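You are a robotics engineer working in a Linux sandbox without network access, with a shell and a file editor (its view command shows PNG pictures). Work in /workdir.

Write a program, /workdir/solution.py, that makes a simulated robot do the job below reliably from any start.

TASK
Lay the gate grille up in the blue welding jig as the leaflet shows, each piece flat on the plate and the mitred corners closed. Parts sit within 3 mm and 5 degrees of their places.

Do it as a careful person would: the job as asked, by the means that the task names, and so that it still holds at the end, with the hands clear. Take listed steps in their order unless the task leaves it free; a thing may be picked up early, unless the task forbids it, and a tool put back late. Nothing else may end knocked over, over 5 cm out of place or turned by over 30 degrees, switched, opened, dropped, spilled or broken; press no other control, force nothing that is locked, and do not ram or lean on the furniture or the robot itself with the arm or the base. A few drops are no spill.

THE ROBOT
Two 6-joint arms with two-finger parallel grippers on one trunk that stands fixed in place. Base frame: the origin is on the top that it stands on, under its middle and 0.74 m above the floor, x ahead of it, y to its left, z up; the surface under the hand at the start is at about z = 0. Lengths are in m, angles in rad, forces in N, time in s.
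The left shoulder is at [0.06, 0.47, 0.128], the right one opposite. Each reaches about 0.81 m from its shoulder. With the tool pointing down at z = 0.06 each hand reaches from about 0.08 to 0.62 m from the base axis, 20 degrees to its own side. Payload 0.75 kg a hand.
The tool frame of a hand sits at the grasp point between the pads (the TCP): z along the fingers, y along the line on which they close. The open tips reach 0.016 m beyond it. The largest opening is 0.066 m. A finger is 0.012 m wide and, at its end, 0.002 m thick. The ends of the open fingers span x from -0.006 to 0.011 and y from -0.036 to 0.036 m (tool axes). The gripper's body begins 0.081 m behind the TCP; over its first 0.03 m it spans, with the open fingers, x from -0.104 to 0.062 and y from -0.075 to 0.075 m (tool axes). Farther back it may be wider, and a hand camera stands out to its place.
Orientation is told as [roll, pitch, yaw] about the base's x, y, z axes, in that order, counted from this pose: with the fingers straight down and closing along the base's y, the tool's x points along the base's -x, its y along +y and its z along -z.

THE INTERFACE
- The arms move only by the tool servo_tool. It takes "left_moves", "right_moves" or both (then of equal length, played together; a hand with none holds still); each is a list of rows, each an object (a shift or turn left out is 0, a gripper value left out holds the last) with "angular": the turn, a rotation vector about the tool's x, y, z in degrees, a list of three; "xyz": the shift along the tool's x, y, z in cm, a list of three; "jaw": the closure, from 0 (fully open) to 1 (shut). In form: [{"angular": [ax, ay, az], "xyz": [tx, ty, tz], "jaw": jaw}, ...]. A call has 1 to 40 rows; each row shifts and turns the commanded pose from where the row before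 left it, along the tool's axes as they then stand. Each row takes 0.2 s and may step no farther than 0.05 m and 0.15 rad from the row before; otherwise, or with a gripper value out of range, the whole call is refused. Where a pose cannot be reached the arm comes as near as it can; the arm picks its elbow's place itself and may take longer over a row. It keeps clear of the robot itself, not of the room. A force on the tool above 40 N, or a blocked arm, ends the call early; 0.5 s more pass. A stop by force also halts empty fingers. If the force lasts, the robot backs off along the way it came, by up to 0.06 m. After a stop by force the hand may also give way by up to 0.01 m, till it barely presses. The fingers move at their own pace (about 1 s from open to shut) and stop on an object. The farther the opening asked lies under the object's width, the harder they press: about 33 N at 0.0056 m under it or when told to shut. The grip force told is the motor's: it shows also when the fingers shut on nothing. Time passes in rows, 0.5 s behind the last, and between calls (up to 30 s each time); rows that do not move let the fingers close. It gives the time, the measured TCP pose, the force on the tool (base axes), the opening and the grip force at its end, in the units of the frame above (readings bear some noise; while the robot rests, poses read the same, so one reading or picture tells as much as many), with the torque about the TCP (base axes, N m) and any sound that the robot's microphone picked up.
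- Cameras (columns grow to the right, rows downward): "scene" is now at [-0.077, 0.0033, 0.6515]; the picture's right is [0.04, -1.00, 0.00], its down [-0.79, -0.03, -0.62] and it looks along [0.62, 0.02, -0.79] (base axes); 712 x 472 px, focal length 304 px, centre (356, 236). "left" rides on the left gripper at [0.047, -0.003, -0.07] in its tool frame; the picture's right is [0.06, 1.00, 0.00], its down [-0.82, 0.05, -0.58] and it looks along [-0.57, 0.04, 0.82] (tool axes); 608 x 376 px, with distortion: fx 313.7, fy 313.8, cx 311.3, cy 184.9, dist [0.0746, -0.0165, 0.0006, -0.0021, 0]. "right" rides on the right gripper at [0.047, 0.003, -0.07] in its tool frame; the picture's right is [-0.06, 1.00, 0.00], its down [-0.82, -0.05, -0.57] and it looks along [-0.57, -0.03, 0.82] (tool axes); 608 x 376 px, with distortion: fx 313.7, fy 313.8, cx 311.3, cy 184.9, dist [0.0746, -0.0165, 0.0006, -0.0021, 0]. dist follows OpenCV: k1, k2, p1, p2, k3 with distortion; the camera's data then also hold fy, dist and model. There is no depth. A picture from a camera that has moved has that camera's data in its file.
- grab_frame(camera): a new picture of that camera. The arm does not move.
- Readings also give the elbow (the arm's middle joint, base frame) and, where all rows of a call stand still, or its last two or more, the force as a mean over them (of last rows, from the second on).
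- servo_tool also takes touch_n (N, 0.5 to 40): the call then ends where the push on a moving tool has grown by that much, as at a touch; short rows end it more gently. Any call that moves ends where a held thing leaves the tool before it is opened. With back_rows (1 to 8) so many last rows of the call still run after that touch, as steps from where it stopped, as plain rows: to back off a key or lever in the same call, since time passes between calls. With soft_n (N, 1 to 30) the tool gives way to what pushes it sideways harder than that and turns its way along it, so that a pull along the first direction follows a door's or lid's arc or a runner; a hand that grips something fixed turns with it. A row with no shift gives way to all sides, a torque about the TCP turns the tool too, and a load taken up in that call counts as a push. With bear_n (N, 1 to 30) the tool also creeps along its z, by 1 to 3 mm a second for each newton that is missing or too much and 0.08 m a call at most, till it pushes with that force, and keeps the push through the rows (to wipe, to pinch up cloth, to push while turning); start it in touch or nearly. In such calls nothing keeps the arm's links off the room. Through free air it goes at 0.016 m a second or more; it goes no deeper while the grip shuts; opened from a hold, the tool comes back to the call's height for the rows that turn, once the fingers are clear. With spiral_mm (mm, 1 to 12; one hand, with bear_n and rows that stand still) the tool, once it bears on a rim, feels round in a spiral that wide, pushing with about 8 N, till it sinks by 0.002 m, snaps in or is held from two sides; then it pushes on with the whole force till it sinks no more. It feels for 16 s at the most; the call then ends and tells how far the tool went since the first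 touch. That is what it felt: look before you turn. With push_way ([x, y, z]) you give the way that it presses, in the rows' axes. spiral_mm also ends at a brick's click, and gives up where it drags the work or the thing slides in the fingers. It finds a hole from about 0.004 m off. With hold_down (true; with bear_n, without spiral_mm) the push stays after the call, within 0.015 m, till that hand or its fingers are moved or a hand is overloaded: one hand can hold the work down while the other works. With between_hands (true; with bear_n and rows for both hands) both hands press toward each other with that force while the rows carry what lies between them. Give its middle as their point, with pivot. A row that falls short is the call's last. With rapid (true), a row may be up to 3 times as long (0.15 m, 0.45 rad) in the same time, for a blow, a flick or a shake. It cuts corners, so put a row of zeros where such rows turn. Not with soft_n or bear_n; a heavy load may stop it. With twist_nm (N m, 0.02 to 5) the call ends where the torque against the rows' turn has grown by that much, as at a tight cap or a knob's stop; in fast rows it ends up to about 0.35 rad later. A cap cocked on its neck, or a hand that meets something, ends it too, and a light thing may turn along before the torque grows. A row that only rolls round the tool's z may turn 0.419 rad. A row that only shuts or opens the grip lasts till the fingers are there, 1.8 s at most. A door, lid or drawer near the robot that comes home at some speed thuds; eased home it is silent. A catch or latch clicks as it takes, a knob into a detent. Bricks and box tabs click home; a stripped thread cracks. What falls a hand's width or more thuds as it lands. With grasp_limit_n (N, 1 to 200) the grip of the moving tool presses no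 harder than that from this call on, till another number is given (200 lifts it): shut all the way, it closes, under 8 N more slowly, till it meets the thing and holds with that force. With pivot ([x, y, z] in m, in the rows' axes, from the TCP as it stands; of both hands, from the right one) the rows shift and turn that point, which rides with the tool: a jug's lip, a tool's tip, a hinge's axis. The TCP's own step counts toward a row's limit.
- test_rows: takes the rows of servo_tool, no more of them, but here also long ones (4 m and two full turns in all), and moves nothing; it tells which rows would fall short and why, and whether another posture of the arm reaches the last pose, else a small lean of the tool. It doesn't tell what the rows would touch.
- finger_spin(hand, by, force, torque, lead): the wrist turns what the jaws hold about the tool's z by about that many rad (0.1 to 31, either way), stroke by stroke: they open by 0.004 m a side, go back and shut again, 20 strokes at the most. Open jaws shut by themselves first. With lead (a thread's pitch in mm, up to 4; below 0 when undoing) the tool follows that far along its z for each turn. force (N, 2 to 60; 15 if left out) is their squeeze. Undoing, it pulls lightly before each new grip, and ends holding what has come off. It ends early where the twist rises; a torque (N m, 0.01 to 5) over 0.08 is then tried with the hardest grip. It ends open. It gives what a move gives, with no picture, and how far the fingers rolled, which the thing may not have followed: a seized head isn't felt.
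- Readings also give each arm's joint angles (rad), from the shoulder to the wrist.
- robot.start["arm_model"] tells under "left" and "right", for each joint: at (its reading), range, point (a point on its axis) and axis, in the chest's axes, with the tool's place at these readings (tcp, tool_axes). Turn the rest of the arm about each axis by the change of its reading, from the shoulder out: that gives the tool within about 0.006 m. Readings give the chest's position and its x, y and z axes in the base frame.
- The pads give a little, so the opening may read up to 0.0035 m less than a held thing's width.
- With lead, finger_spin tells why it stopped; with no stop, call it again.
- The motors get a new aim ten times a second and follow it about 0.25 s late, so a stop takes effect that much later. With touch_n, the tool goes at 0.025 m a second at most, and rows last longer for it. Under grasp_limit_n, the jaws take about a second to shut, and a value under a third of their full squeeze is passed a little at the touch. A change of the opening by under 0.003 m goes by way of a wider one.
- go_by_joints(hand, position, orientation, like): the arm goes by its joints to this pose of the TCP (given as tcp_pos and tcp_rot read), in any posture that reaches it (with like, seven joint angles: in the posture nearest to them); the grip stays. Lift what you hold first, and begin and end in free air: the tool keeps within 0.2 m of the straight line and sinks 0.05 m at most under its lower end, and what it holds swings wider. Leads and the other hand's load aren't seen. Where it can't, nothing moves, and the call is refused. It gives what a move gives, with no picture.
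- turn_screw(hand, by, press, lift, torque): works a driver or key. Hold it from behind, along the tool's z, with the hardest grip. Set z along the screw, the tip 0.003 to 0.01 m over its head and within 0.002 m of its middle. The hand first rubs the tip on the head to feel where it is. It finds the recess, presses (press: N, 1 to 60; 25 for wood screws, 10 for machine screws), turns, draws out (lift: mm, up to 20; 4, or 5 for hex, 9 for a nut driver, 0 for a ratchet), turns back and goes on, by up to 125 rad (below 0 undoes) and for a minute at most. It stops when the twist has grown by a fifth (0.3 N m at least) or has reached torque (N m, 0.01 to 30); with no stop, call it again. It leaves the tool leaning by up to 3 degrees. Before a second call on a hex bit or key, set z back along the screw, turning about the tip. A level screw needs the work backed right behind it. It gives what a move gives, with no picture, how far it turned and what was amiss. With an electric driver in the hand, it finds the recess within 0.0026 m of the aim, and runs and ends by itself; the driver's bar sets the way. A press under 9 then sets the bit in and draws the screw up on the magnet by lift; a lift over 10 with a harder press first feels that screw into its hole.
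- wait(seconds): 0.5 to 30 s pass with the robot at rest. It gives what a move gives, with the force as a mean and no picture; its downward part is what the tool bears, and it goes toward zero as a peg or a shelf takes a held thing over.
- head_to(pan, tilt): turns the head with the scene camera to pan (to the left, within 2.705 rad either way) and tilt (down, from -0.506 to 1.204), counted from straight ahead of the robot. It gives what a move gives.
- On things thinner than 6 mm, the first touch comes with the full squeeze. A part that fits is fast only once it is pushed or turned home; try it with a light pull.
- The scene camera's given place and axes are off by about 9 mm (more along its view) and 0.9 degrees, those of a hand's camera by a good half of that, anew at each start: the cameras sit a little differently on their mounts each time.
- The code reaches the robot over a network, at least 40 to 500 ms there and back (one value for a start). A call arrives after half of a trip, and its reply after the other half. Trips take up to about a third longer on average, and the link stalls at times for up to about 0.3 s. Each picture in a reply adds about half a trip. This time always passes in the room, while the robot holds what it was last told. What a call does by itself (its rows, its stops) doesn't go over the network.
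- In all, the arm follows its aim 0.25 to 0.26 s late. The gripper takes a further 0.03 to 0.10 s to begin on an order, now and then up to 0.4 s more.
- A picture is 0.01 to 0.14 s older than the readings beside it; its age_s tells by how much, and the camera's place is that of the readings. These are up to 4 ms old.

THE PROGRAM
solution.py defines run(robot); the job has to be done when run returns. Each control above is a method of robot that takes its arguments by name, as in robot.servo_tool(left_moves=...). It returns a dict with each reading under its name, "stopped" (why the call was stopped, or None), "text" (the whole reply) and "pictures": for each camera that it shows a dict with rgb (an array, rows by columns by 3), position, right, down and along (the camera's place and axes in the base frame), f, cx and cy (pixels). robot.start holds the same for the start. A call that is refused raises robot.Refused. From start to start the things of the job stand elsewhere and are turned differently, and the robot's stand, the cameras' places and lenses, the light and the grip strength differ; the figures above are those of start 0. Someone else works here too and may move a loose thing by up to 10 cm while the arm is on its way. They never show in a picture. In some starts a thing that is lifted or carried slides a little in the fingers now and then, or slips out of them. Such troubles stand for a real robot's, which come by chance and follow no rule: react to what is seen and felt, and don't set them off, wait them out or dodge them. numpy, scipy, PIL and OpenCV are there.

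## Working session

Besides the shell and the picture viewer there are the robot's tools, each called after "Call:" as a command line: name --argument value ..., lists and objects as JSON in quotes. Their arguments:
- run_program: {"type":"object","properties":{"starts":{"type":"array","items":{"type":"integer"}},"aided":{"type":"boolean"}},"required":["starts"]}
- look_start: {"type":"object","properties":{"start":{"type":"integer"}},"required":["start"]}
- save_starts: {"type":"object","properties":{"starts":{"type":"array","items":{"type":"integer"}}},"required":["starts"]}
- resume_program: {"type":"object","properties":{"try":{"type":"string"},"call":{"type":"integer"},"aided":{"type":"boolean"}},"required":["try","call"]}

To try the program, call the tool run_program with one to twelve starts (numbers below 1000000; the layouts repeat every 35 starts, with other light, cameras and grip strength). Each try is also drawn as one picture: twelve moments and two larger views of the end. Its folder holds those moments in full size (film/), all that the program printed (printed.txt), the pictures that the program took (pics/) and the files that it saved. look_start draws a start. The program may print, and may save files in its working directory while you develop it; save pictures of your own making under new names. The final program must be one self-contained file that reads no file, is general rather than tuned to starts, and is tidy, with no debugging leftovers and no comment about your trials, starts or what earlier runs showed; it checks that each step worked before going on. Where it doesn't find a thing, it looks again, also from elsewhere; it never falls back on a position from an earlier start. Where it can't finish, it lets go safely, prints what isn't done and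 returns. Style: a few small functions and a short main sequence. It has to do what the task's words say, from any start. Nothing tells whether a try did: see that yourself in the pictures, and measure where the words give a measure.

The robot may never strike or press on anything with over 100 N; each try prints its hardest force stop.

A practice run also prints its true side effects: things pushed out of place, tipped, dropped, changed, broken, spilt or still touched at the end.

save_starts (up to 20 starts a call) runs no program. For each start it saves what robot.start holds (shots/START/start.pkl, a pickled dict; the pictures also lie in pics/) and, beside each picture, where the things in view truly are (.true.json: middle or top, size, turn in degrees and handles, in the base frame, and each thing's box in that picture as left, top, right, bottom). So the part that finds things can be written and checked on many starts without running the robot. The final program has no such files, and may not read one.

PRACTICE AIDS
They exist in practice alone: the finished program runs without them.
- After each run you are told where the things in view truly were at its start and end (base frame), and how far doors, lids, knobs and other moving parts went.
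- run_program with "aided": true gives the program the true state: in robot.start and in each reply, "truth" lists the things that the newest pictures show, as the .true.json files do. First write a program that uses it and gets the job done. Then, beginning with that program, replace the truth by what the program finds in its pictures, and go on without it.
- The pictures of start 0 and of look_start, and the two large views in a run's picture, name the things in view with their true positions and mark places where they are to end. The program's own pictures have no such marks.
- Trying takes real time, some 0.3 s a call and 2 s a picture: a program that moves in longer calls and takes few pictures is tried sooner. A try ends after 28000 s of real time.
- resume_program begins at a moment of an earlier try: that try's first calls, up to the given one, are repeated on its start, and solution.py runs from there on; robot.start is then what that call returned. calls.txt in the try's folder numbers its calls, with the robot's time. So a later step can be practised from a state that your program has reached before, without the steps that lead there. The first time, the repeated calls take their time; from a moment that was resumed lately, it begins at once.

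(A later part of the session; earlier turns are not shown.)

```bash
cd /workdir && cat src/e_motion.py src/f_bench.py
```

```text
# ---------------------------------------------------------------- moving an arm

OPEN = 0.066
RELEASE = 0.0018  # how far each finger opens to let go
LIMITS = np.array([(-2.6, -1.0, 0.36, -1.45, 0.4, -2.9), (2.6, 2.0, 2.8, 1.45, 2.1, 2.9)])


class Trouble(Exception):
    """A step did not work out."""


def to_polar(side, tips):
    """Bearing, radius, height, lean (two values) and spin of the hand, as seen from its shoulder."""
    x, y, _ = tips[:3, 3] - SHOULDER[side]
    local = level(yaw=-np.arctan2(y, x)) @ tips @ DOWN
    lean = np.array([-local[1, 2], local[0, 2], 0]) / np.sinc(np.arccos(min(local[2, 2], 1)) / np.pi)
    return np.array([np.arctan2(y, x), np.hypot(x, y), tips[2, 3], *lean[:2],
                     heading(frame(turn=-lean) @ local)])


def from_polar(side, polar):
    bearing, radius, height, lean_x, lean_y, spin = polar
    return (level(*SHOULDER[side][:2], 0, bearing) @ frame((radius, 0, height), (lean_x, lean_y, 0))
            @ level(yaw=spin) @ DOWN)


def steps(start, end, sizes):
    count = int(np.ceil((abs(end - start) / sizes).max()))
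    return [start + (end - start) * (i + 1) / count for i in range(count)]


def raised(pose, height):
    return level(z=height) @ pose


class Arm:
    """One arm, addressed by where its fingertips truly are."""

    def __init__(self, robot, side):
        self.robot, self.side, self.reply = robot, side, robot.start
        self.calibration, self.eye = Calibration(side), None
        self.aim, self.opening, self.adrift = read_tcp(self.reply, side), OPEN, True
        self.lead, self.sag = np.zeros(6), np.zeros(6)
        self.home = from_polar(side, (1.1 * np.sign(SHOULDER[side][1]), 0.28, 0.25, 0, 0, 0))

    @property
    def joints(self):
        return inverse(self.side, read_tcp(self.reply, self.side))

    @property
    def tips(self):
        return self.calibration.tips(self.joints)

    @property
    def gap(self):
        return self.reply[self.side + "_opening"]

    def strain(self, tips):
        """How awkward one or many poses are for the arm: infinite where it cannot reach."""
        tips = np.asarray(tips)
        joints = self.calibration.joints(tips)
        spare, spin = np.minimum(joints - LIMITS[0], LIMITS[1] - joints), abs(joints[..., 5])
        palm = norm(tips[..., :2, 3] - 0.062 * tips[..., :2, 2] - SHOULDER[self.side][:2], axis=-1)
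        off_base = palm > np.interp(spin, (0, 0.8, 2.3, 3), (0.125, 0.16, 0.165, 0.145))
        cost = (np.maximum(1 - spare / 0.25, 0) ** 2).sum(-1) + 0.08 * spin
        return np.where((spare.min(-1) > 0) & off_base, cost, np.inf)

    def reaches(self, tips):
        return bool(np.isfinite(self.strain(tips)).all())

    def rows(self, aims):
        moves = [between(a, b) for a, b in zip([self.aim] + aims, aims)]
        return {self.side + "_moves": [
            {"xyz": (move[:3] * 100).tolist(), "angular": np.degrees(move[3:]).tolist(),
             "jaw": 1 - self.opening / OPEN} for move in moves]}

    def send(self, aims):
        for first in range(0, len(aims), 40):
            batch = aims[first:first + 40]
            self.reply = self.robot.servo_tool(**self.rows(batch))
            self.aim = batch[-1]
            if self.reply["stopped"] or "short by" in self.reply["text"]:
                self.aim, self.adrift = read_tcp(self.reply, self.side), True
                self.lead, self.sag = np.zeros(6), np.zeros(6)
                raise Trouble(f"{self.side} arm: {(self.reply['stopped'] or 'fell short').split(';')[0]}")

    def reset_aim(self):
        """At the start and after a stop the commanded pose is unknown; a move by joints sets it."""
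        with contextlib.suppress(self.robot.Refused):
            aim = raised(read_tcp(self.reply, self.side), 0.005)
            self.reply = self.robot.go_by_joints(
                hand=self.side, position=aim[:3, 3].tolist(), like=list(self.reply[self.side + "_joint angles"]),
                orientation=list(self.reply[self.side + "_tcp_rot"]))
            self.aim, self.adrift, self.sag = aim, False, np.zeros(6)

    def follow(self, path, adapt=True):
        """Goes through the poses, commanding each joint ahead by what friction and weight hold back.

        What the hand still misses by at the end is partly added to later commands.
        """
        aims, last = [self.aim], self.joints
        for tips in path:
            joints = self.calibration.joints(tips)
            upper_arm, forearm = np.sin(np.cumsum(joints[1:3]))
            friction = np.array([2.0, 8.3 + 9 * upper_arm, 6.5, 2.2, 2.8, 2.2]) / 1000
            weight = np.array([0, -17.5 * upper_arm - 9.5 * forearm, -9 * forearm, 0, 0, 0]) / 1000
            self.lead, last = np.clip(self.lead + (joints - last) / 0.001, -1, 1), joints
            aim, before = forward(self.side, joints + weight + self.lead * friction), aims[-1]
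            aim = frame(aim[:3, 3]) @ twist(self.sag) @ frame(-aim[:3, 3]) @ aim
            aims += [before @ twist(part) for part in steps(0, between(before, aim), [0.028] * 3 + [0.085] * 3)]
        self.send(aims[1:] + aims[-1:])
        if adapt:
            tcp = read_tcp(self.reply, self.side)
            miss = (between(tcp, forward(self.side, last)).reshape(2, 3) @ tcp[:3, :3].T).ravel()
            most = np.repeat([0.003, 0.007], 3)
            self.sag = np.clip(self.sag + 0.4 * np.clip(miss, -most, most), -3 * most, 3 * most)

    def line(self, goal, pace=0.015, adapt=True):
        start = self.tips
        self.follow([start @ twist(part) for part in steps(0, between(start, goal), [pace] * 3 + [0.07] * 3)], adapt)

    def press(self, goal):
        """Moves there once, giving way to what it touches; tells whether it got down that far."""
        self.line(goal, 0.004, adapt=False)
        return self.tips[2, 3] - goal[2, 3] < 0.005

    def settle(self, goal, points, aside, above, tries=7):
        """Moves there until the points that ride with the hand are near enough, unless it is held up."""
        sag = self.sag
        for attempt in range(tries):
            self.line(goal, 0.006)
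            miss = apply(self.tips, points) - apply(goal, points)
            if miss[:, 2].mean() > (0.005 if attempt < 2 else 0.003):
                self.sag = sag
                return False
            if norm(miss[:, :2], axis=1).max() < aside and abs(miss[:, 2].mean()) < above:
                break
        return True

    def relax(self):
        """Takes the push off whatever the hand touches."""
        self.lead = np.zeros(6)
        self.follow([self.tips], adapt=False)

    def grip(self, opening):
        self.opening = opening
        self.send([self.aim] * 2)

    def holds(self, piece):
        return self.opening == 0 and -0.005 < self.gap - piece.width < 0.002

    def routes(self, start, goal):
        """Ways to swing round the shoulder, from the most direct to ones drawn in and raised."""
        a, b = to_polar(self.side, start), to_polar(self.side, goal)
        for height, radius in itertools.product((0, 0.16), (None, 0.5, 0.42, 0.34, 0.27, 0.21)):
            corners = np.array([a, a, b, b])
            if radius:
                corners[1:3, 1] = np.clip(corners[1:3, 1], min(radius, 0.25), radius)
            corners[1:3, 2] = np.maximum(corners[1:3, 2], height)
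            sizes = np.array([0.026 / max(corners[1:3, 1].max(), 0.33), 0.026, 0.026, 0.08, 0.08, 0.08])
            yield [from_polar(self.side, polar) for p, q in zip(corners, corners[1:])
                   for polar in steps(p, q, sizes)] or [goal]

    def accepts(self, path):
        """Whether the robot itself sees no limit or self-collision along the path."""
        path = path[::-1][::len(path) // 39 + 1][::-1]
        aims = [forward(self.side, self.calibration.joints(tips)) for tips in path]
        return "every row is in reach" in self.robot.test_rows(**self.rows(aims))["text"]

    def picture(self):
        return self.robot.grab_frame(camera=self.side)["pictures"][self.side]

    def find_eye(self):
        """Finds from the fingers' outline how the camera truly sits on the hand."""
        picture, outline = self.picture(), finger_outline(self.gap)
        self.eye = View(picture, inv(read_tcp(self.reply, self.side) @ TIPS) @ read_camera(picture))
        pose, found = fit([self.eye], outline, np.eye(4), [0.006] * 3 + [0.01] * 3,
                          (60, 40, 25, 15, 8, 4, 2, 2), DARK)
        self.eye.pose = inv(pose) @ self.eye.pose
        self.eye.blank(outline, np.eye(4))
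        return found > 0.7

    def view(self):
        view = View(self.picture(), self.tips @ self.eye.pose)
        view.blank(finger_outline(self.gap), self.tips)
        return view


# ---------------------------------------------------------------- the workbench

class Part:
    """One piece on the bench. Its place is the number of the jig's place in which it sits."""

    def __init__(self, piece, pose):
        self.piece, self.pose, self.place = piece, pose, None
        self.tries, self.unsure = 0, False


class Bench:
    """What is known to lie where, and the two arms that work among it."""

    def __init__(self, robot):
        self.robot, self.arms = robot, [Arm(robot, side) for side in SHOULDER]
        self.jig, self.boards, self.furniture, self.parts = None, [], [], []
        self.head_error, self.boards_from_afar = np.eye(4), []
        self.last_seen, self.snags = None, []

    def pieces(self, without=None):
        return [(part.piece, part.pose) for part in self.parts if part is not without]

    def occupied(self, without=None):
        """What no further piece can lie inside of."""
        known = [part for part in self.parts if part.place is not None or not part.unsure]
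        plate = (JIG_PLATE, raised(self.jig, -0.003))
        return [(part.piece, part.pose) for part in known if part is not without] + [plate]

    def fixtures(self):
        return self.furniture + [(JIG, self.jig)] + [(BOARD, pose) for pose in self.boards]

    def room(self, poses, points, without=None):
        """The least clearance, over these poses, of points that ride with them."""
        world = np.vstack([apply(pose, points[:, :3]) for pose in poses])
        gaps = distance_to(world, self.fixtures() + self.pieces(without)).reshape(len(poses), -1)
        return (gaps - points[:, 3]).min()

    def route(self, arm, start, goal, points, without=None):
        least = min(self.room([start], points, without) - MM, 0)
        return next((path for path in arm.routes(start, goal)
                     if arm.reaches(path[1:] + [goal]) and self.room(path, points, without) > least), None)

    def travel(self, arm, goal):
        """Takes an empty hand through free air; tells whether there was a way."""
        self.park(arm)
        path = self.route(arm, arm.tips, goal, hand_points(OPEN))
        if not path or not arm.accepts(path):
            return False
        arm.follow(path)
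        return True

    def park(self, working=None):
        """Takes the arms that are not working out of the way."""
        for arm in self.arms:
            if arm.tips[2, 3] < 0.045:
                arm.line(raised(arm.tips, 0.05))
            if arm.adrift:
                arm.reset_aim()
            if arm is not working and apart(arm.tips, arm.home) > 0.05:
                path = self.furniture and self.route(arm, arm.tips, arm.home, hand_points(OPEN))
                arm.follow(path or list(arm.routes(arm.tips, arm.home))[-2])

    def overview(self, pan):
        self.park()
        self.robot.head_to(pan=pan, tilt=1.0)
        picture = self.robot.grab_frame(camera="scene")["pictures"]["scene"]
        return View(picture, read_camera(picture) @ self.head_error)


def over(shape, pose, points, margin=0.0):
    """Which points lie above a flat thing, or within the margin of it."""
    return (abs(apply(inv(pose), points)[..., :2]) < shape.corners.max(0)[:2] + margin).all(-1)


def viewpoints(arm, points, distance, earlier):
    """Poses from which the hand's camera sees the points, unlike the earlier views, best first."""
    middle, now = points.mean(0), to_polar(arm.side, arm.tips)
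    focus = apply(arm.eye.pose, distance * unit(np.array([0, -0.2, 1])))
    bearing = to_polar(arm.side, frame(middle) @ DOWN)[0]
    choices = []
    for spin, lean in itertools.product(np.arange(-2.8, 2.9, 0.35), (0, -0.25, 0.25, -0.5)):
        tips = level(*middle, bearing + spin) @ frame(turn=(0, lean, 0)) @ DOWN @ frame(-focus)
        sight = unit(middle - apply(tips, arm.eye.pose[:3, 3]))
        alike = max([sight @ unit(middle - view.pose[:3, 3]) for view in earlier] + [0.78])
        if arm.reaches(tips):
            seen = arm.eye.sees(apply(inv(tips), middle + 1.15 * (points - middle))).mean()
            choices.append((15 * alike - 8 * seen + abs(lean) + 0.15 * abs(spin - now[5]) + 0.1 * abs(spin), tips))
    return [tips for _, tips in sorted(choices, key=lambda choice: choice[0])]


def look_at(bench, arm, points, distance, earlier=()):
    for scale in (1, 1.25, 0.85):
        for tips in viewpoints(arm, points, scale * distance, earlier):
            if bench.room([tips], hand_points(OPEN)) > 0.02 and bench.travel(arm, tips):
                return arm.view()
    raise Trouble("there is no place to look from")


def survey(bench):
    """Finds the jig, the boards and the leaflet, and levels the scene camera on the jig."""
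    for pan in PANS:
        view = bench.overview(pan)
        for guess in find_flat(view, JIG_PLATE, BLUE):
            pose, found = fit([view], JIG, guess, [0.02, 0.02, 0.008, 0.01, 0.01, 0.1], (2, 1.5, 1, 1))
            if found > 0.4:
                bench.jig = level(*pose[:2, 3], 0, heading(pose))
                bench.head_error = inv(view.pose) @ bench.jig @ inv(pose) @ view.pose
                view.pose = view.pose @ bench.head_error
                bench.boards = bench.boards_from_afar = find_flat(view, BOARD, BRIGHT, 2)
                leaflet = find_leaflet(view)
                bench.furniture = [(ROOM, level(leaflet[0, 3])), (POLE, level()), (LEAFLET, leaflet)]
                bench.furniture += [(ARM_BASE, level(*point[:2])) for point in SHOULDER.values()]
                return
    raise Trouble("the jig is not to be seen")


def calibrate(bench, arm):
    """Learns the arm's errors by looking at the jig from several sides."""
    known_eye, views = arm.find_eye(), []
    way = (SHOULDER[arm.side] - bench.jig[:3, 3]) * (1, 1, 0)
    points = apply(bench.jig, JIG.points[::9]) + unit(way) * max(norm(way) - 0.62, 0)
    for distance in (0.28, 0.24, 0.21, 0.26, 0.22, 0.24, 0.21, 0.26):
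        views.append(look_at(bench, arm, points, distance, views))
        if not known_eye:
            known_eye = arm.find_eye()
            continue
        pose, found = find_jig(views[-1], bench.jig)
        if found > 0.4:
            arm.calibration.learn(arm.joints, bench.jig @ inv(pose) @ arm.tips)
        if len(arm.calibration.sightings) == 5:
            return
    if len(arm.calibration.sightings) < 2:
        raise Trouble(f"the {arm.side} hand's camera does not make out the jig")


# ---------------------------------------------------------------- keeping track of the parts

def two_views(bench, piece, guess, arm=None, earlier=()):
    """Looks at a place from two new sides. A view of the jig is tied to the jig, and the arm learns from it."""
    arm = arm or min(bench.arms, key=lambda arm: apart(frame(SHOULDER[arm.side]), guess))
    views = []
    for _ in range(2):
        view = look_at(bench, arm, apply(guess, piece.points), 0.14 + 0.45 * piece.length, [*earlier, *views])
        views.append(view)
        if over(JIG, bench.jig, guess[:3, 3]):
            pose, found = sight_jig(view, bench.jig, bench.pieces())
            if found > 0.35:
                view.pose = bench.jig @ inv(pose) @ view.pose
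                arm.calibration.learn(arm.joints, view.pose @ inv(arm.eye.pose))
    return views


def floors(bench, pose):
    """The heights on which a piece near this pose may lie."""
    return MM * np.array((PLATE, 0, 17, 23, 32) if over(JIG, bench.jig, pose[:3, 3], 0.02) else (0, BOARD_TOP))


def tubes(bench):
    return [part for part in bench.parts if part.piece in TUBES]


def missing(bench, pieces=LEAFLET_ORDER):
    return [piece for piece in pieces
            if sum(part.piece is piece for part in bench.parts) < len(piece.places)]


def identify(bench, likely, pieces, guess, reach):
    """Notes each of these pieces that a hand sees near the guess; tells whether there was one."""
    views, count = two_views(bench, likely, guess), len(bench.parts)
    fits = [(piece, *locate(views, piece, guess, reach, floors(bench, guess), bench.occupied())) for piece in pieces]
    for piece, pose, found in sorted(fits, key=lambda result: -result[2]):
        if found > SEEN and not overlaps(piece, pose, bench.pieces()):
            if found < CLEAR:
                pose, found = refine(two_views(bench, piece, pose, earlier=views), piece, pose, bench.occupied())
            bench.parts += [Part(piece, pose)] * int(found > SEEN)
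    return len(bench.parts) > count


def take_stock(bench, pan=0.0):
    """Has a hand look closely at whatever resembles a missing piece in the scene picture."""
    view, solid, tried = bench.overview(pan), (LONG_TUBE, SHORT_TUBE, BAR), []
    for group, tint in (((DIAMOND,), None), ((RING,), None), (solid, None), (solid, BLUE)):
        for shape, pose in [(JIG_PLATE, bench.jig)] + bench.furniture[2:] + bench.pieces():
            view.blank(shape, pose, 2)
        misses = 0
        for piece, guess in candidates(view, missing(bench, group), tint, bench.furniture + bench.pieces()):
            if misses == 2 or not missing(bench, group):
                break
            if not overlaps(piece, guess, bench.pieces() + [t for t in tried if t[0] is piece]):
                with contextlib.suppress(Trouble):
                    if not identify(bench, piece, missing(bench, group), guess, 0.02 if piece.hollow else 0.05):
                        misses += 1
                        tried.append((piece, guess))


def search(bench, piece):
    """Looks for a missing piece: with the head turned this way and that, then with a hand all over."""
    count = sum(part.piece is piece for part in bench.parts)
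    grid = [level(x, y, 0.02) for x in (0.12, 0.26, 0.4, 0.52) for y in np.arange(-0.6, 0.61, 0.15)]
    grid = [bench.jig @ level(x, 0, 0.03) for x in (0.06, -0.06)] + sorted(grid, key=lambda g: apart(g, bench.jig))
    for where in (*PANS, *grid):
        if np.ndim(where) == 0:
            take_stock(bench, where)
        else:
            with contextlib.suppress(Trouble):
                identify(bench, SHORT_TUBE, [piece], where, 0.09)
        if sum(part.piece is piece for part in bench.parts) > count:
            return


def misplacement(piece, pose, goal):
    """How far the piece lies off a goal: along it, across it and in height, where that is worst."""
    twin = min(pose @ piece.symmetries, key=lambda twin: norm(twin[:3, 0] - goal[:3, 0]))
    ends, corners = (abs(apply(inv(goal) @ twin, points) - points) for points in (piece.ends, piece.corners))
    return np.r_[ends[:, :2].max(0), corners[:, 2].max()]


def place_near(bench, piece, pose, limits):
    """The number of the place that the pose is off by less than the limits, if there is one."""
    return next((i for i, place in enumerate(piece.places)
                 if (misplacement(piece, pose, bench.jig @ place) < MM * np.array(limits)).all()), None)


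def tolerances(part):
    """How far a part may lie off its place, in mm. A long tube must leave room for the short ones."""
    if part.piece.hollow:
        return 3.5, 3.5, 3.2
    return 1.3 if part.piece is LONG_TUBE and part.place is None and part.tries < 4 else 2.2, 2.2, 3.2


def relocate(bench, part, views):
    """The part's pose in these views, sought ever farther from where it was, and how well it is seen."""
    piece, others = part.piece, bench.occupied(part)
    pose, found = refine(views, piece, part.pose, others)
    if found > SEEN and place_near(bench, piece, pose, (4, 4, 4)) is not None:
        return pose, found
    for reach in (0.015, 0.06):
        rival = locate(views, piece, part.pose, reach, floors(bench, part.pose), others)
        if rival[1] > found + 0.04:
            pose, found = rival
        if found > CLEAR:
            break
    return pose, found


def glance(bench, views, pieces):
    """Marks the parts of these kinds that the views should show in their places, but do not."""
    for part in bench.parts:
        showing = [view for view in views if view.sees(apply(part.pose, part.piece.points)).mean() > 0.7]
        if showing and part.place is not None and part.piece in pieces:
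            pose, found = fit(showing, part.piece, part.pose, [MM] * 3 + [0.01] * 3, (4, 3, 2), others=bench.pieces(part))
            part.unsure |= found < 0.25 or apart(pose, part.pose) > 0.002


def review(bench, part, arm=None):
    """Finds anew where a part and the things beside it lie; one that has gone is struck off."""
    piece, views, part.unsure = part.piece, [], False
    for least in (CLEAR, SEEN):
        views = two_views(bench, piece, part.pose, arm, views)
        pose, found = relocate(bench, part, views)
        if found > SEEN:
            in_jig = over(JIG, bench.jig, np.array([pose[:3, 3], part.pose[:3, 3]])).all()
            part.pose = levelled(views, piece, pose, bench.pieces(part), in_jig)
        if found > least:
            part.place, bench.last_seen = place_near(bench, piece, part.pose, tolerances(part)), part
            bench.boards = [refit_board(views, board, bench.pieces())
                            if over(BOARD, board, part.pose[:3, 3], 0.07) else board
                            for board in bench.boards_from_afar]
            glance(bench, views, LEAFLET_ORDER[:LEAFLET_ORDER.index(piece) * in_jig])
            return
    bench.parts.remove(part)
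    take_stock(bench)
```

```bash
cd /workdir && cat src/g_plan.py src/h_work.py
```

```text
# ---------------------------------------------------------------- choosing a move

RELAY = 3.0  # what it costs to put a part down on the way and take it anew
TIP_OVER = np.radians(33)  # the tilt from which a tube that lay on its side is let fall flat

Move = collections.namedtuple("Move", "arm pose lean grasp goal")


def grasps(part):
    """Ways to hold a part across from above, as poses of the fingertips on it, with their costs."""
    piece, options = part.piece, []
    shifts = [s * MM for s in (0, 16, -16, 33, -33, 50, -50, 65, -65) if abs(s * MM) < piece.length / 2 - 0.018]
    for yaw, shift, pitch, (depth, weakness) in itertools.product(
            (0, np.pi)[:1 + (piece in TUBES)], shifts, (0, 0.2, -0.2, 0.4, -0.4, 0.6, -0.6),
            ((0.65 * piece.height, 0), (0.0085, 0.6), (0.0055, 2.5))):
        options.append((uprights(part.pose) @ frame((shift, 0, piece.height / 2 - depth), (0, pitch, 0))
                        @ level(yaw=yaw) @ DOWN,
                        weakness * (1 + 600 * abs(shift) * piece.length) + 8 * pitch ** 2 + 800 * shift ** 2))
    return map(np.array, zip(*options))


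def free_spots(bench, part):
    """Poses in which the part would lie flat and clear of everything, on the table or a board."""
    piece = part.piece
    spine = np.linspace(-1, 1, 9)[:, None] * ((piece.length - piece.width) / 2, 0, 0)
    yaws = np.arange(0, 2 * np.pi / piece.turns - 0.01, np.pi / 6)
    spots = np.array([level(x, y, piece.height / 2, heading(bench.jig) + yaw)
                      for x in np.arange(0.1, 0.46, 0.02) for y in np.arange(-0.4, 0.5, 0.03) for yaw in yaws])
    points = spine @ spots[:, :3, :3].transpose(0, 2, 1) + spots[:, None, :3, 3]
    girth = piece.width * (0.7 if piece.hollow else 0.5) + 0.01
    free = ~over(JIG, bench.jig, points, girth).any(1)
    for board in bench.boards:
        upon = over(BOARD, board, points[:, 1:-1], -girth).all(1)
        free &= upon | ~over(BOARD, board, points, girth).any(1)
        spots[upon, 2, 3] += BOARD_TOP * MM
        points[upon, :, 2] += BOARD_TOP * MM
    gaps = distance_to(points.reshape(-1, 3), bench.furniture[1:] + bench.pieces(part))
    return spots[free & (gaps.reshape(len(spots), -1).min(1) > min(girth, 0.039))]


def lifted(piece, pose):
    """The pose raised so far that the piece clears whatever lies about."""
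    return raised(pose, max(0.052 - apply(pose, piece.corners)[:, 2].min(), 0.02))


def finger_room(bench, part, pose, grasp, plays=(0.008, 0.0058, 0.004, 0.0025)):
    """The best play to leave between each open finger and the part, and the room around them then."""
    path = [frame(rise * (pose @ uprights(pose))[:3, 2]) @ pose @ grasp for rise in (0, 0.007, 0.03)]
    best = (0, -1)
    for play in plays:
        if play > min(best) and part.piece.width + 2 * play < OPEN:
            room = bench.room(path, hand_points(part.piece.width + 2 * play), part) + MM
            best = max(best, (play, room), key=min)
    return best


def hold_cost(bench, arm, part, pose, grasp, taking):
    """What it costs beyond the arm's strain to take or leave the part so: infinite if it cannot."""
    tips, above = pose @ grasp, lifted(part.piece, pose) @ grasp
    room = min(finger_room(bench, part, pose, grasp)) if taking else finger_room(bench, part, pose, grasp, [RELEASE])[1]
    if room < 0 or not arm.reaches([tips, above]):
        return np.inf
    if to_polar(arm.side, tips)[1] < 0.21 or norm(tips[:2, 3]) < 0.22:
        inward = frame(0.005 * unit((SHOULDER[arm.side] - tips[:3, 3]) * (1, 1, 0)))
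        bench.park(arm)
        if not arm.accepts(list(arm.routes(arm.tips, above))[-2] + [tips, inward @ tips]):
            return np.inf
    failures = sum(other is arm and (abs(between(snag, tips)) < [0.01] * 3 + [0.1] * 3).all()
                   for other, snag in bench.snags)
    return (max(4 - room / MM, 0) / 2) ** 2 + failures ** 2


def cheapest(bench, part, goals, lean):
    """The first move of the cheapest way to one of the goals, straight or by way of a free spot.

    The costs run over arm, pose, grasp and the piece's symmetries; only those that a way
    would use are checked for room.
    """
    piece, (holds, hold_costs) = part.piece, grasps(part)
    spots = free_spots(bench, part) @ inv(uprights(part.pose))
    poses = np.concatenate([[part.pose @ lean], goals, spots])[:, None] @ piece.symmetries
    costs = np.array([arm.strain(level(z=0.045) @ poses[:, None] @ holds[::3, None]).repeat(3, 1)
                      for arm in bench.arms], np.float32)
    least, checked, ends = costs.min(3), set(), slice(1, 1 + len(goals))
    detours = norm(poses[:, 0, :2, 3] - part.pose[:2, 3], axis=1)
    for _ in range(3000):
        start, finish = least[:, 0] + hold_costs, least[:, ends].min(1, initial=np.inf) + hold_costs
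        onward = (least + finish[:, None]).min((0, 2)) + RELAY
        onward[ends], onward[0] = 0, np.inf
        totals = (least + start[:, None]).min((0, 2)) + onward + detours
        to = totals.argmin()
        if totals[to] == np.inf:
            break
        side, hold = np.unravel_index((least[:, to] + start).argmin(), start.shape)
        used = [(side, 0, hold), (side, to, hold)]
        if to > len(goals):
            other, later = np.unravel_index((least[:, to] + finish).argmin(), start.shape)
            used += [(other, 1 + least[other, ends, later].argmin(), later), (other, to, later)]
        used = [(*key, costs[key].argmin()) for key in used]
        if checked.issuperset(used):
            twin = piece.symmetries[used[0][3]]
            return totals[to], Move(bench.arms[side], part.pose @ twin, inv(twin) @ lean @ twin,
                                    holds[hold], poses[to, used[1][3]])
        for key, taking in zip(used, (True, False, False, True)):
            if key not in checked:
                costs[key] += hold_cost(bench, bench.arms[key[0]], part, poses[key[1], key[3]], holds[key[2]], taking)
                least[key[:3]] = costs[key[:3]].min()
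                checked.add(key)
    return np.inf, None


def plan(bench, part, goals):
    """The next move. A part that is hard to get at is taken with a leaning hand, which rolls it a little."""
    least, best = np.inf, None
    for roll in (0, 0.3, -0.3, 0.5, -0.5):
        if least > 4 + 12 * abs(roll):
            cost, move = cheapest(bench, part, goals, frame(turn=(roll, 0, 0)))
            if cost + 12 * abs(roll) < least:
                least, best = cost + 12 * abs(roll), move
    if not best:
        raise Trouble(f"there is no way to take the {part.piece.name}")
    return best


def tipping_poses(bench, part):
    """Poses in which a tube that lies on its side would stand on an edge, ready to fall flat."""
    piece, roll, poses = part.piece, uprights(part.pose), []
    grasp = roll @ level(z=piece.height / 2 - 0.0055) @ DOWN
    for spot, way in itertools.product(free_spots(bench, part), (1, -1)):
        tilted = level(yaw=heading(spot)) @ frame(turn=(way * (np.pi / 2 - TIP_OVER), 0, 0)) @ inv(roll)
        pose = level(*spot[:2, 3]) @ resting(piece, tilted, spot[2, 3] - piece.height / 2)
        if bench.room([pose @ grasp], hand_points(piece.width), part) > 0:
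            poses.append(pose)
    return np.array(poses).reshape(-1, 4, 4)


def goals_for(bench, part):
    """The free places of its kind, unless it has to be laid flat first."""
    if abs(uprights(part.pose)[2, 2]) < 0.5:
        return tipping_poses(bench, part)
    taken = [other.place for other in bench.parts if other.piece is part.piece and other is not part]
    return np.array([bench.jig @ place for i, place in enumerate(part.piece.places) if i not in taken])


# ---------------------------------------------------------------- picking up and setting down

FINGERTIPS = np.array([(-0.02, 0, 0), (0.02, 0, 0)])


def last_look(bench, part, move):
    """From just above the part, makes sure that it is still there and measures it once more."""
    piece, guess, above = part.piece, part.pose, raised(part.pose @ move.lean @ move.grasp, 0.05)
    if not any(bench.travel(move.arm, above @ frame((back, 0, 0))) for back in (0.025, 0)):
        raise Trouble(f"there is no way to the {piece.name}")
    view = move.arm.view()
    if piece.hollow:
        guess = scan([view], piece, [level(*-guess[:2, 3]) @ guess], guess[:3, 3] + (0, 0, 0.01), 0.005, MM)[0][1]
    spread = abs(guess[:3, :3].T) @ (0.003, 0.003, 0.0005) * (0.04 / piece.length, 1, 1)
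    pose, found = fit([view], piece, guess, np.r_[spread, [0.01] * 3], (3, 2) if piece.hollow else (8, 5, 3, 2),
                      others=bench.pieces(part))
    if found < 0.3:
        raise Trouble(f"the {piece.name} is not where it was")
    part.pose = pose


def take_hold(bench, part, move):
    """Closes the fingers on the part; gives its pose in the hand, centred and squared by them."""
    arm, pose = move.arm, part.pose @ move.lean
    play, room = finger_room(bench, part, pose, move.grasp)
    goal, up = pose @ move.grasp, (pose @ uprights(pose))[:3, 2]
    arm.opening = part.piece.width + 2 * play
    arm.line(frame(0.032 * up) @ goal)
    arm.settle(frame(0.019 * up) @ goal, FINGERTIPS, max(min(play, room) / 3, MM), 0.003)
    if not (arm.press(frame(0.007 * up) @ goal) and arm.settle(goal, FINGERTIPS, 0.0012, 0.0015, tries=4)):
        raise Trouble(f"the fingers do not get down beside the {part.piece.name}")
    arm.grip(0)
    if not arm.holds(part.piece):
        raise Trouble(f"the fingers did not close on the {part.piece.name}")
    slide, across = between(inv(move.grasp), inv(arm.tips) @ part.pose), abs(move.grasp[:3, 1])
    return inv(move.grasp) @ twist(slide * np.r_[1 - across, across])


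def check_hold(arm, view, piece, held):
    """The part's pose in the hand as the view shows it: it may have slid or swung between the fingers."""
    if not arm.holds(piece):
        raise Trouble(f"the {piece.name} slipped out")
    axes, pads = abs(held[:3, :3].T), level(z=-0.005)
    spread = np.r_[axes @ (0.005, 0.0005, 0.004), axes @ (0.005, 0.1, 0.02)]
    fits = []
    for swing in (0, 0.13, -0.13, 0.26, -0.26, 0.4, -0.4):
        pose, found = fit([view], piece, arm.tips @ pads @ frame(turn=(0, swing, 0)) @ inv(pads) @ held,
                          spread, (24, 16, 10, 6, 4, 3))
        fits.append((inv(arm.tips) @ pose, found - 0.1 * (swing != 0)))
    seen, found = best_of(fits)
    moved = norm(apply(seen, piece.ends) - apply(held, piece.ends), axis=1).max()
    return seen if found > 0.3 and (piece.hollow or moved > MM + 0.015 * piece.length) else held


def lift(arm, piece, held):
    """Raises the part clear of its surroundings; gives its pose in the hand."""
    if not arm.holds(piece):
        raise Trouble(f"the {piece.name} slipped out")
    arm.line(lifted(piece, arm.tips @ held) @ inv(held), 0.008)
    held = check_hold(arm, arm.view(), piece, held)
    if apply(arm.tips @ held, piece.corners)[:, 2].min() < 0.044:
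        arm.line(lifted(piece, arm.tips @ held) @ inv(held), 0.008)
    return held


def carry(bench, arm, part, held, goal):
    """Brings the lifted part above its goal; gives its pose in the hand and the goal as seen there."""
    piece = part.piece
    load = np.c_[apply(held, piece.points), np.full(len(piece.points), 0.003)]
    path = bench.route(arm, arm.tips, lifted(piece, goal) @ inv(held), np.vstack([hand_points(piece.width), load]), part)
    if not path:
        raise Trouble(f"there is no way to carry the {piece.name}")
    arm.follow(path)
    view = arm.view()
    held = check_hold(arm, view, piece, held)
    if over(JIG, bench.jig, goal[:3, 3]):
        jig, found = sight_jig(view, bench.jig, bench.pieces(part) + [(piece, arm.tips @ held)])
        if found > 0.35:
            goal = jig @ inv(bench.jig) @ goal
    return held, goal


def touch_down(arm, piece, held):
    """Lowers the part straight down until it rests on something."""
    start = arm.tips
    for depth in np.arange(0.005, apply(start @ held, piece.corners)[:, 2].min() + 0.012, 0.004):
        if not arm.press(raised(start, -depth)):
            return


def stage(bench, goal, out, height, roll=0.0):
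    """A place in the jig, moved outward and up by so many mm, and rolled outward edge up."""
    x, y, _ = apply(inv(bench.jig), goal[:3, 3])
    outward = bench.jig[:3, 1] * np.sign(y) if abs(y) > 0.015 else bench.jig[:3, 0] * np.sign(x)
    turn = goal[:3, :3].T @ np.cross(outward, (0, 0, roll))
    return frame(MM * (out * outward + (0, 0, height))) @ goal @ frame(turn=turn)


def enter(bench, arm, piece, held, goal):
    """Brings the part down between its neighbours, from a little outside; tells whether it went in.

    A bar goes into its narrow slot with one edge first.
    """
    def tips(step):
        return stage(bench, goal, *step) @ inv(held)

    if piece.hollow:
        hovers, slides = [(1.5, 26), (1.5, 16), (0, 9)], []
    elif piece is BAR:
        way = 1 if arm.strain(tips((2.5, 27, 0.18))) < arm.strain(tips((-2.5, 27, -0.18))) + 0.3 else -1
        hovers = [(2.5 * way, 26, 0.18 * way)]
        slides = np.array([(2.5, 16, 0.18), (-3, 15, 0.18), (-2, 10, 0.13), (-0.5, 4, 0.05)]) * (way, 1, way)
    else:
        hovers, slides = [(6, 26), (5.5, 14.5)], [(0, 12.5), (0, 6)]
    ends, aside = apply(held, piece.ends), 0.0008 + 0.004 * piece.length
    return (all(arm.settle(tips(step), ends, aside, 0.002) for step in hovers)
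            and all(arm.press(tips(step)) for step in slides))


def seat(bench, arm, part, held, goal):
    """Sets the part on the plate; the last tube is pushed in to close the mitres. Tells whether it got down."""
    piece, tube = part.piece, part.piece in TUBES
    if not arm.settle(stage(bench, goal, -0.3 * tube, 0.7) @ inv(held), apply(held, piece.ends),
                      0.0007 + 0.001 * piece.length, 0.0012):
        return False
    if tube and sum(other.place is not None for other in tubes(bench) if other is not part) == 3:
        arm.press(stage(bench, goal, -3, 0.7) @ inv(held))
    return True


def deliver(bench, arm, part, held, goal):
    """Takes the held part to its goal and sets it down there."""
    for _ in range(3):
        held, target = carry(bench, arm, part, lift(arm, part.piece, held), goal)
        if not over(JIG, bench.jig, goal[:3, 3]):
            arm.settle(raised(goal, 0.01) @ inv(held), FINGERTIPS, 0.003, 0.003)
            touch_down(arm, part.piece, held)
            return
        if enter(bench, arm, part.piece, held, target) and seat(bench, arm, part, held, target):
            return
    raise Trouble(f"the {part.piece.name} does not go into its place")


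def put_back(bench, arm, part, held, tips):
    """Returns a part to where the fingertips took it, or else lowers it where it is."""
    piece = part.piece
    with contextlib.suppress(Trouble):
        held = lift(arm, piece, held)
        carry(bench, arm, part, held, tips @ held)
    part.pose = level(*(arm.tips @ held)[:2, 3], 0.02, heading(arm.tips @ held))
    if arm.holds(piece):
        touch_down(arm, piece, held)


def let_go(arm, piece):
    """Opens the fingers a little, draws them up and off the piece, and opens them wide."""
    for _ in range(3):
        with contextlib.suppress(Trouble):
            arm.relax()
            arm.grip(max(piece.width + 2 * RELEASE, arm.opening))
            arm.line(raised(arm.tips @ level(z=-0.015), 0.003), 0.005)
            arm.line(raised(arm.tips, 0.035))
            break
    arm.opening = OPEN


def bring(bench, part):
    """Brings a part one move nearer to a place in the jig, and looks how that went.

    One that is already down in its place is only slid the last bit of the way.
    """
    piece = part.piece
    near = None if piece.hollow else place_near(bench, piece, part.pose, (10, 4, 3.2))
    part.tries, part.unsure = part.tries + 1, True
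    move = plan(bench, part, goals_for(bench, part) if near is None else part.pose[None])
    arm, part.pose, sag, held = move.arm, move.pose, move.arm.sag, None
    bench.snags.append((arm, move.pose @ move.lean @ move.grasp))
    last_look(bench, part, move)
    for tube in tubes(bench) if over(JIG, bench.jig, move.goal[:3, 3]) else ():
        tube.unsure |= tube.place is not None and SHORT_TUBE in (piece, tube.piece)
    try:
        held, taken_at = take_hold(bench, part, move), arm.tips
        bench.snags[-1] = (arm, move.goal @ move.grasp)
        if near is None:
            deliver(bench, arm, part, held, move.goal)
        else:
            place = min(bench.jig @ piece.places[near] @ piece.symmetries, key=lambda twin: norm(twin - move.pose))
            seat(bench, arm, part, held, part.pose @ inv(move.pose) @ place)
        part.pose, bench.snags = move.goal, bench.snags[:-1]
    except Trouble:
        if held is not None:
            put_back(bench, arm, part, held, taken_at)
        raise
    finally:
        arm.sag = sag
        let_go(arm, piece)
    review(bench, part, arm)


# ---------------------------------------------------------------- the job

MOST_MOVES = 60


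def unfinished(bench):
    """The kinds of piece that still have an empty place, in the leaflet's order."""
    return [piece for piece in LEAFLET_ORDER
            if len({part.place for part in bench.parts if part.piece is piece} - {None}) < len(piece.places)]


def open_corners(bench, most):
    """For each mitre that gapes by more than so much, the tube that has drawn back from it farthest."""
    seated, culprits = [tube for tube in tubes(bench) if tube.place is not None], []
    for i, j in itertools.product((1, -1), repeat=2):
        corner, across = apply(bench.jig, np.array([0.109 * i, 0.065 * j, 0.022])), bench.jig[:3, :3] @ (i, -j, 0)
        retreats = [((mitre - corner) @ unit(across) * (1 if tube.piece is SHORT_TUBE else -1), tube)
                    for tube in seated for mitre in apply(tube.pose, tube.piece.ends * (1 - 0.02 / tube.piece.length))
                    if norm(mitre - corner) < 0.02]
        if len(retreats) == 2 and sum(retreat for retreat, _ in retreats) > most:
            culprits.append(max(retreats, key=lambda item: item[0])[1])
    return culprits


def next_part(bench):
    """The part to move next, in the leaflet's order; a missing one is looked for first."""
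    if not unfinished(bench):
        return next((tube for tube in open_corners(bench, 0.0011) if tube.tries < 4), None)
    piece = unfinished(bench)[0]
    if all(part.place is not None for part in bench.parts if part.piece is piece):
        search(bench, piece)
    loose = [part for part in bench.parts if part.piece is piece and part.place is None and part.tries < 10]
    return min(loose, key=lambda part: (part.tries // 4, part is not bench.last_seen), default=None)


def work_on(bench):
    """Does the next thing that the grille needs; tells whether there was one."""
    part = next((part for part in bench.parts if part.unsure), None) or next_part(bench)
    if part and (part.unsure or part is not bench.last_seen):
        review(bench, part)
    elif part:
        bring(bench, part)
    return part is not None


def lay_up(bench):
    for _ in range(2 * MOST_MOVES):
        try:
            if not work_on(bench):
                return
        except (Trouble, bench.robot.Refused) as trouble:
            print(f"Trying again: {trouble}.")


def run(robot):
    bench = Bench(robot)
    try:
        survey(bench)
        for arm in bench.arms:
            calibrate(bench, arm)
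        take_stock(bench)
        lay_up(bench)
        bench.park()
    except (Trouble, robot.Refused) as trouble:
        print(f"Giving up: {trouble}.")
    for piece in unfinished(bench):
        print(f"Not done: a {piece.name} is not in its place.")
    if not unfinished(bench) and open_corners(bench, 0.002):
        print("Not done: a mitred corner is still open.")
```

```bash
cd /workdir && cat src/z_log.py src/build.sh && cat dev/S.py dev/ed.py dev/n.sh dev/e9.py dev/h3.py; ls runs | tail -30; ls /tmp/*.pkl
```

```text
import pickle, time, traceback
np.set_printoptions(precision=1, suppress=True, linewidth=200)
U = np.r_[[1000] * 3, [57.3] * 3]
LOG, NOTES, STATE = [], [], dict(clock=0, truth=None, pics=0, calls=0)
def note(*a): NOTES.append('%6.1f c%d p%d ' % (STATE['clock'], STATE['calls'], STATE['pics']) + ' '.join(map(str, a)))
class Spy:
    def __init__(s, r): s._r = r; s.start = r.start; s.Refused = r.Refused
    def __getattr__(s, name):
        def call(**k):
            r = getattr(s._r, name)(**k); STATE['calls'] += 1
            STATE['clock'] = r.get('clock', STATE['clock'])
            if name == 'grab_frame':
                STATE['pics'] += 1; STATE['truth'] = r.get('truth')
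                p = r['pictures'][k['camera']]; p['id'] = STATE['pics']
                LOG.append(('pic', p['id'], k['camera'], {a: (cv2.imencode('.png', b)[1] if a == 'rgb' else b) for a, b in p.items()}, r.get('truth')))
            if name == 'test_rows': STATE['tests'] = STATE.get('tests', 0) + 1
            elif r.get('stopped') or any(w in r.get('text', '') for w in ('short by', 'thud', 'sound', 'heard')):
                note('!!', name, r.get('stopped'), [l[:150] for l in r['text'].split('\n') if any(w in l for w in ('short by', 'thud', 'sound', 'heard'))][:2])
            return r
        return call
_vi = View.__init__
def _init(s, p, pose): _vi(s, p, pose); s.id = p.get('id'); s.gap = None
View.__init__ = _init
def pack(v): return (v.id, v.pose.copy(), v.gap)
def wrap(owner, name, after):
    old = owner[name] if isinstance(owner, dict) else getattr(owner, name)
    def new(*a, **k):
        t = time.process_time(); r = old(*a, **k); STATE['cpu'] = time.process_time() - t; after(r, *a, **k); return r
    owner.__setitem__(name, new) if isinstance(owner, dict) else setattr(owner, name, new)
def _view(v, arm): v.gap = (arm.gap, arm.tips); LOG.append(('view', pack(v)))
wrap(Arm, 'view', _view)
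wrap(Bench, 'overview', lambda v, b, *a: LOG.append(('view', pack(v))))
wrap(Arm, 'follow', lambda r, a, path, *x, **k: LOG.append(('follow', a.side, len(path), path[-1], a.tips, a.sag.copy(), a.lead.copy(), a.calibration.joints(path[-1]) - a.joints, a.reply[a.side + '_contact_force'], STATE['clock'])))
_learn = Calibration.learn
def _l(c, q, t): LOG.append(('learn', c.side, q, t, c.tips(q), STATE['pics'])); _learn(c, q, t)
Calibration.learn = _l
wrap(Arm, 'find_eye', lambda r, a: note('eye', a.side, r))
def show(T): return '%s y%.1f t%.1f' % (T[:3, 3] * 1000, np.degrees(heading(T)), np.degrees(np.arccos(np.clip(T[2, 2], -1, 1))))
FITS = []
wrap(globals(), 'locate', lambda r, views, piece, *a: FITS.append((piece.name, *r)))
VIEWS = []
wrap(globals(), 'two_views', lambda r, *a, **k: VIEWS.extend(map(pack, r)))
def _ident(ok, bench, likely, pieces, guess, reach):
    r = FITS[-len(pieces):]
    LOG.append(('inspect', [k.name for k in pieces], guess, VIEWS[-2:], r, [(k.name, T) for k, T in bench.pieces()], reach))
    note('inspect', ok, *['%s %.2f' % (k, f) for k, T, f in r], show(max(r, key=lambda a: a[2])[1]))
wrap(globals(), 'identify', _ident)
wrap(globals(), 'survey', lambda r, bench: (STATE.update(bench=bench), LOG.append(('bench', bench.jig, bench.boards, bench.furniture[2][1], bench.head_error))))
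wrap(globals(), 'find_jig', lambda r, v, g: note('find_jig %.2f' % r[1], between(g, r[0]) * U))
wrap(globals(), 'sight_jig', lambda r, v, g, o: note('  sight %.2f' % r[1], between(g, r[0]) * U))
def truly(part):
    b = STATE['bench']; tr = STATE['truth'] or []
    for t in tr:
        if 'jig' in t['name']: STATE['jig'] = t
    P = [t for t in tr if all(w in t['name'] for w in part.piece.name.split()) and 'board' not in t['name']]
    if not P or 'jig' not in STATE: return lambda T: ''
    j = STATE['jig']; W = b.jig @ inv(level(*j['centre'][:2], 0, heading(b.jig) + np.arctan(np.tan(np.radians(j['yaw']) - heading(b.jig)))))
    def f(T):
        t = min(P, key=lambda t: norm(apply(W, np.array(t['centre'])) - T[:3, 3]))
        return 'true-est %s tilt %s' % (T[:3, :3].T @ (apply(W, np.array(t['centre'])) - T[:3, 3]) * 1000, t['tilt'])
    return f
wrap(globals(), 'plan', lambda r, b, part, g: note('PLAN', part.piece.name, '%s %s -> %s grasp %s lean %.1f' % (r.arm.side, show(r.pose), show(r.goal), (between(uprights(r.pose), r.grasp @ DOWN) * U).round(), np.arccos(min(1, r.lean[2, 2]))), 'cpu%.1f' % STATE['cpu']))
LAST = []
wrap(globals(), 'fit', lambda r, views, shape, guess, *a, **k: LAST.append((getattr(shape, 'name', ''), guess, *r)))
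_ll = last_look
def last_look(b, part, m):
    LAST.clear(); before = part.pose
    try: _ll(b, part, m)
    finally:
        if LAST: note('look', (between(before, LAST[-1][2]) * U)[:3], '%.2f' % LAST[-1][3], truly(part)(part.pose)); LOG.append(('look', part.piece.name, STATE['pics'], (before, *LAST[-1][2:])))
wrap(globals(), 'take_hold', lambda r, b, part, m: note('hold gap %.1f' % (m.arm.gap * 1000), (between(inv(m.grasp), r) * U)[:3]))
def _ch(r, arm, view, piece, held): note('check %.2f' % max(f[3] for f in LAST[-7:]), between(held, r) * U if r is not held else 'same', truly(Part(piece, 0))(arm.tips @ r)); LOG.append(('check', piece.name, STATE['pics'], held, r, arm.tips))
wrap(globals(), 'check_hold', _ch)
def _mv(name):
    old = getattr(Arm, name)
    def new(arm, goal, *a, **k):
        c = STATE['calls']; r = old(arm, goal, *a, **k); note('  %s z%.0f n%d' % (name, goal[2, 3] * 1000, STATE['calls'] - c), '' if r else 'BLOCKED', (between(goal, arm.tips) * U)[:3], 'F', np.array(arm.reply[arm.side + '_contact_force']).round()); return r
    setattr(Arm, name, new)
_mv('settle'); _mv('press')
_review = review
SCORES = []
wrap(globals(), 'relocate', lambda r, *a: SCORES.append('%.2f' % r[1]))
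def review(b, part, arm=None):
    before, others = part.pose, [(k.name, T) for k, T in b.pieces(part)]; SCORES.clear(); VIEWS.clear(); _review(b, part, arm)
    LOG.append(('review', part.piece.name, before, VIEWS[:4], part.pose, others))
    note('review', part.piece.name, 'place %s' % part.place if part in b.parts else 'LOST', *SCORES, 'jig', show(inv(b.jig) @ part.pose), truly(part)(part.pose))
_glance = glance
def glance(b, *a):
    LAST.clear(); _glance(b, *a)
    if LAST: note('glance', *['%s%d' % (f[0][0], f[3] * 100) for f in LAST], *['UNSURE ' + p.piece.name for p in b.parts if p.unsure and p.piece not in TUBES])
_ti = Trouble.__init__
Trouble.__init__ = lambda s, *a: (_ti(s, *a), note('TROUBLE', *a))[0]
def logged(main):
    def run(robot):
        began = time.time()
        try:
            main(Spy(robot))
        except Exception: NOTES.append(traceback.format_exc()); print(traceback.format_exc()[-500:])
        note('END cpu %.0f tests %d wall %.0f' % (time.process_time(), STATE.get('tests', 0), time.time() - began))
        pickle.dump(LOG, open('log.pkl', 'wb')); open('notes.txt', 'w').write('\n'.join(NOTES) + '\n')
    return run
run = logged(run)
cd /workdir/src; if [ "$1" = final ]; then cat [a-y]_*.py > ../solution.py; else cat [a-y]_*.py z_log.py $1 > ../solution.py; fi; cd ..; python3 -B -c "import solution"
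import glob,time,sys
from util import *
for _f in sorted(glob.glob('/workdir/src/[a-y]_*.py')): exec(compile(open(_f).read(),_f,'exec'))
np.set_printoptions(precision=1,suppress=True,linewidth=200)
KIND={'grille ring':RING,'grille diamond':DIAMOND,'grille bar':BAR,'long mitred tube':LONG_TUBE,'short mitred tube':SHORT_TUBE}
U=np.r_[[1000]*3,[57.3]*3]
_vi=View.__init__
def _init(s,p,pose): _vi(s,p,pose);s.rgb=p['rgb']
View.__init__=_init
def draw(view,things,s=2,crop=None,cols=((255,0,0),(0,255,0),(255,255,0),(0,255,255),(255,0,255))):
    im=cv2.resize((view.rgb*(.6+.4*view.clear[...,None])).astype(np.uint8),None,fx=s,fy=s,interpolation=cv2.INTER_CUBIC)
    for k,(sh,T) in enumerate(things):
        P=apply(T,sh.points);P=P[(view.facing(sh,T)>0)&view.sees(P)]
        if sh is JIG: P=P[~hidden(P,view.pose[:3,3],[(sh,T)])]
        for q in view.project(P): cv2.circle(im,tuple((q*s+(s-1)/2).round().astype(int).tolist()),1 if s>1.4 else 0,cols[(LEAFLET_ORDER.index(sh) if sh in LEAFLET_ORDER else k)%len(cols)],-1)
    if crop is not None:
        c,w,h=crop;c=view.project(np.array(c))*s;im=cv2.getRectSubPix(im,(w,h),(float(np.clip(c[0],w/2,im.shape[1]-w/2).round())-.5,float(np.clip(c[1],h/2,im.shape[0]-h/2).round())-.5))
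    return im
def text(im,t):
    cv2.putText(im,t,(3,14),0,.45,(0,0,0),3);cv2.putText(im,t,(3,14),0,.45,(255,255,255),1);return im
PIECE={k.name:k for k in LEAFLET_ORDER}
class Run:
    def __init__(s,d):
        s.L=load(d);s.pics={l[1]:l for l in s.L if l[0]=='pic'};s.packs={l[1][0]:l[1] for l in s.L if l[0]=='view'}
        b=[l for l in s.L if l[0]=='bench']
        if b: s.jig,s.boards,s.leaflet,s.head=b[0][1:5]
    def pic(s,i): p=dict(s.pics[i][3]);p['rgb']=cv2.imdecode(p['rgb'],1);return p
    def truth(s,i): return s.pics[i][4] or []
    def view(s,pk):
        if isinstance(pk,int): pk=s.packs[pk]
        p=s.pic(pk[0]);v=View(p,pk[1]);v.id=pk[0]
        if pk[2]: v.blank(finger_outline(pk[2][0]),pk[2][1]);v.rgb=cv2.undistort(p['rgb'],v.lens,np.array(p['dist']));v.tips=pk[2][1]
        return v
    def get(s,t): return [l for l in s.L if l[0]==t]
def truth_frame(R,pairs):
    A=np.array([p[0] for p in pairs]);B=np.array([p[1] for p in pairs])
    o=least_squares(lambda x:(apply(level(x[0],x[1],0,x[2]),A)-B)[:,:2].ravel()*1000,np.zeros(3),loss='cauchy',f_scale=3);return level(o.x[0],o.x[1],0,o.x[2])
class F:
    def __init__(s,p): s.p='/workdir/src/'+p;s.t=open(s.p).read()
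    def rep(s,a,b):
        assert s.t.count(a)==1,(s.t.count(a),a);s.t=s.t.replace(a,b);open(s.p,'w').write(s.t);return s
    def cut(s,a,z,b):
        assert s.t.count(a)==1,(s.t.count(a),a);i=s.t.index(a);j=s.t.index(z,i+1) if z else len(s.t);s.t=s.t[:i]+b+s.t[j:];open(s.p,'w').write(s.t);return s
# usage: n.sh run from to [grep]
grep -v test_rows /workdir/runs/$1/notes.txt | grep -n '' | sed -n "$2,$3p" | grep -E "${4:-.}" | sed -E 's/cpu[0-9.]+//; s/ +/ /g; s/\[ /[/g; s/\. / /g; s/\.\]/]/g; s/^([0-9]+): ?[0-9.]+ c[0-9]+/\1/; s/true-est/te/' | cut -c1-170
from S import *
import pickle,os
if not os.path.exists('/tmp/eyes.pkl'):
    C=[]
    for s in range(35):
        st=pickle.load(open('/workdir/shots/%d/start.pkl'%s,'rb'))
        for side in SHOULDER: p=st['pictures'][side];C.append(('s%d%s'%(s,side[0]),p,inv(read_tcp(st,side)@TIPS)@read_camera(p),st[side+'_opening']))
    R=Run('017_start195')
    for i in range(3,19,2):
        v=R.packs[i];p=R.pic(i);C.append(('r195_%d'%i,p,inv(v[2][1])@read_camera(p),v[2][0]))
    C.append(('r195_2',R.pic(2),C[-1][2],C[-1][3]))
    pickle.dump(C,open('/tmp/eyes.pkl','wb'))
C=pickle.load(open('/tmp/eyes.pkl','rb'));X=[]
for n,p,T,gap in C:
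    v=View(p,T);o=finger_outline(gap)
    a=fit([v],o,np.eye(4),[0.006]*3+[0.01]*3,(60,40,25,15,8,4,2,2),DARK)
    b=best_of(fit([v],o,frame(s),[0.006]*3+[0.01]*3,(25,15,8,4,2,2),DARK) for s in itertools.product((0,-.004,.004),repeat=3))
    X.append(np.r_[between(np.eye(4),b[0])*U,b[1]*100])
    if a[1]<.8 or norm(between(a[0],b[0])[:3])>.0005 or n[0]=='r': print(n,'%.2f %.2f'%(a[1],b[1]),between(np.eye(4),a[0])*U,X[-1][:6])
X=np.array(X);print(X.mean(0),X.std(0),X.min(0),X.max(0))
from S import *
import pickle,os
C=[]
for run in sorted(os.path.basename(d) for d in glob.glob('../runs/01[57]_*')):
    R=Run(run)
    for _,name,pid,held,r,tips in R.get('check'):
        k=PIECE[name];P=[t for t in R.truth(pid) if KIND.get(t['name']) is k]
        if k.hollow or not P: continue
        t=min(P,key=lambda t:norm(np.array(t['centre'])-(tips@held)[:3,3]))
        if norm(np.array(t['centre'])-(tips@held)[:3,3])>.03: continue
        C.append((run,name,pid,R.pics[pid][3],R.packs[pid],held,r,tips,t))
pickle.dump(C,open('/tmp/chk.pkl','wb'))
tl=lambda T:np.degrees(np.arccos(min(1,abs(T[2,2]))))
for run,name,pid,_,_,held,r,tips,t in C:
    tt=min(t['tilt'],180-t['tilt'])
    if not np.allclose(held,r) or abs(tt-tl(tips@r))>2.5: print(run[2]+run[9:],name[:5],pid,'%.0f>%.0f true %d'%(tl(tips@held),tl(tips@r),tt),end='; ')
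print(len(C))
010_start79
011_start101
011_start71
011_start85
011_start87
011_start90
011_start94
011_start96
011_start98
012_start114
012_start35
013_start35
014_start114
014_start35
014_start71
015_start140
015_start141
015_start149
015_start160
015_start164
015_start168
016_start0
017_start177
017_start178
017_start189
017_start190
017_start192
017_start195
017_start201
017_start206
/tmp/chk.pkl
/tmp/eyes.pkl
/tmp/f2.pkl
/tmp/rev.pkl
```

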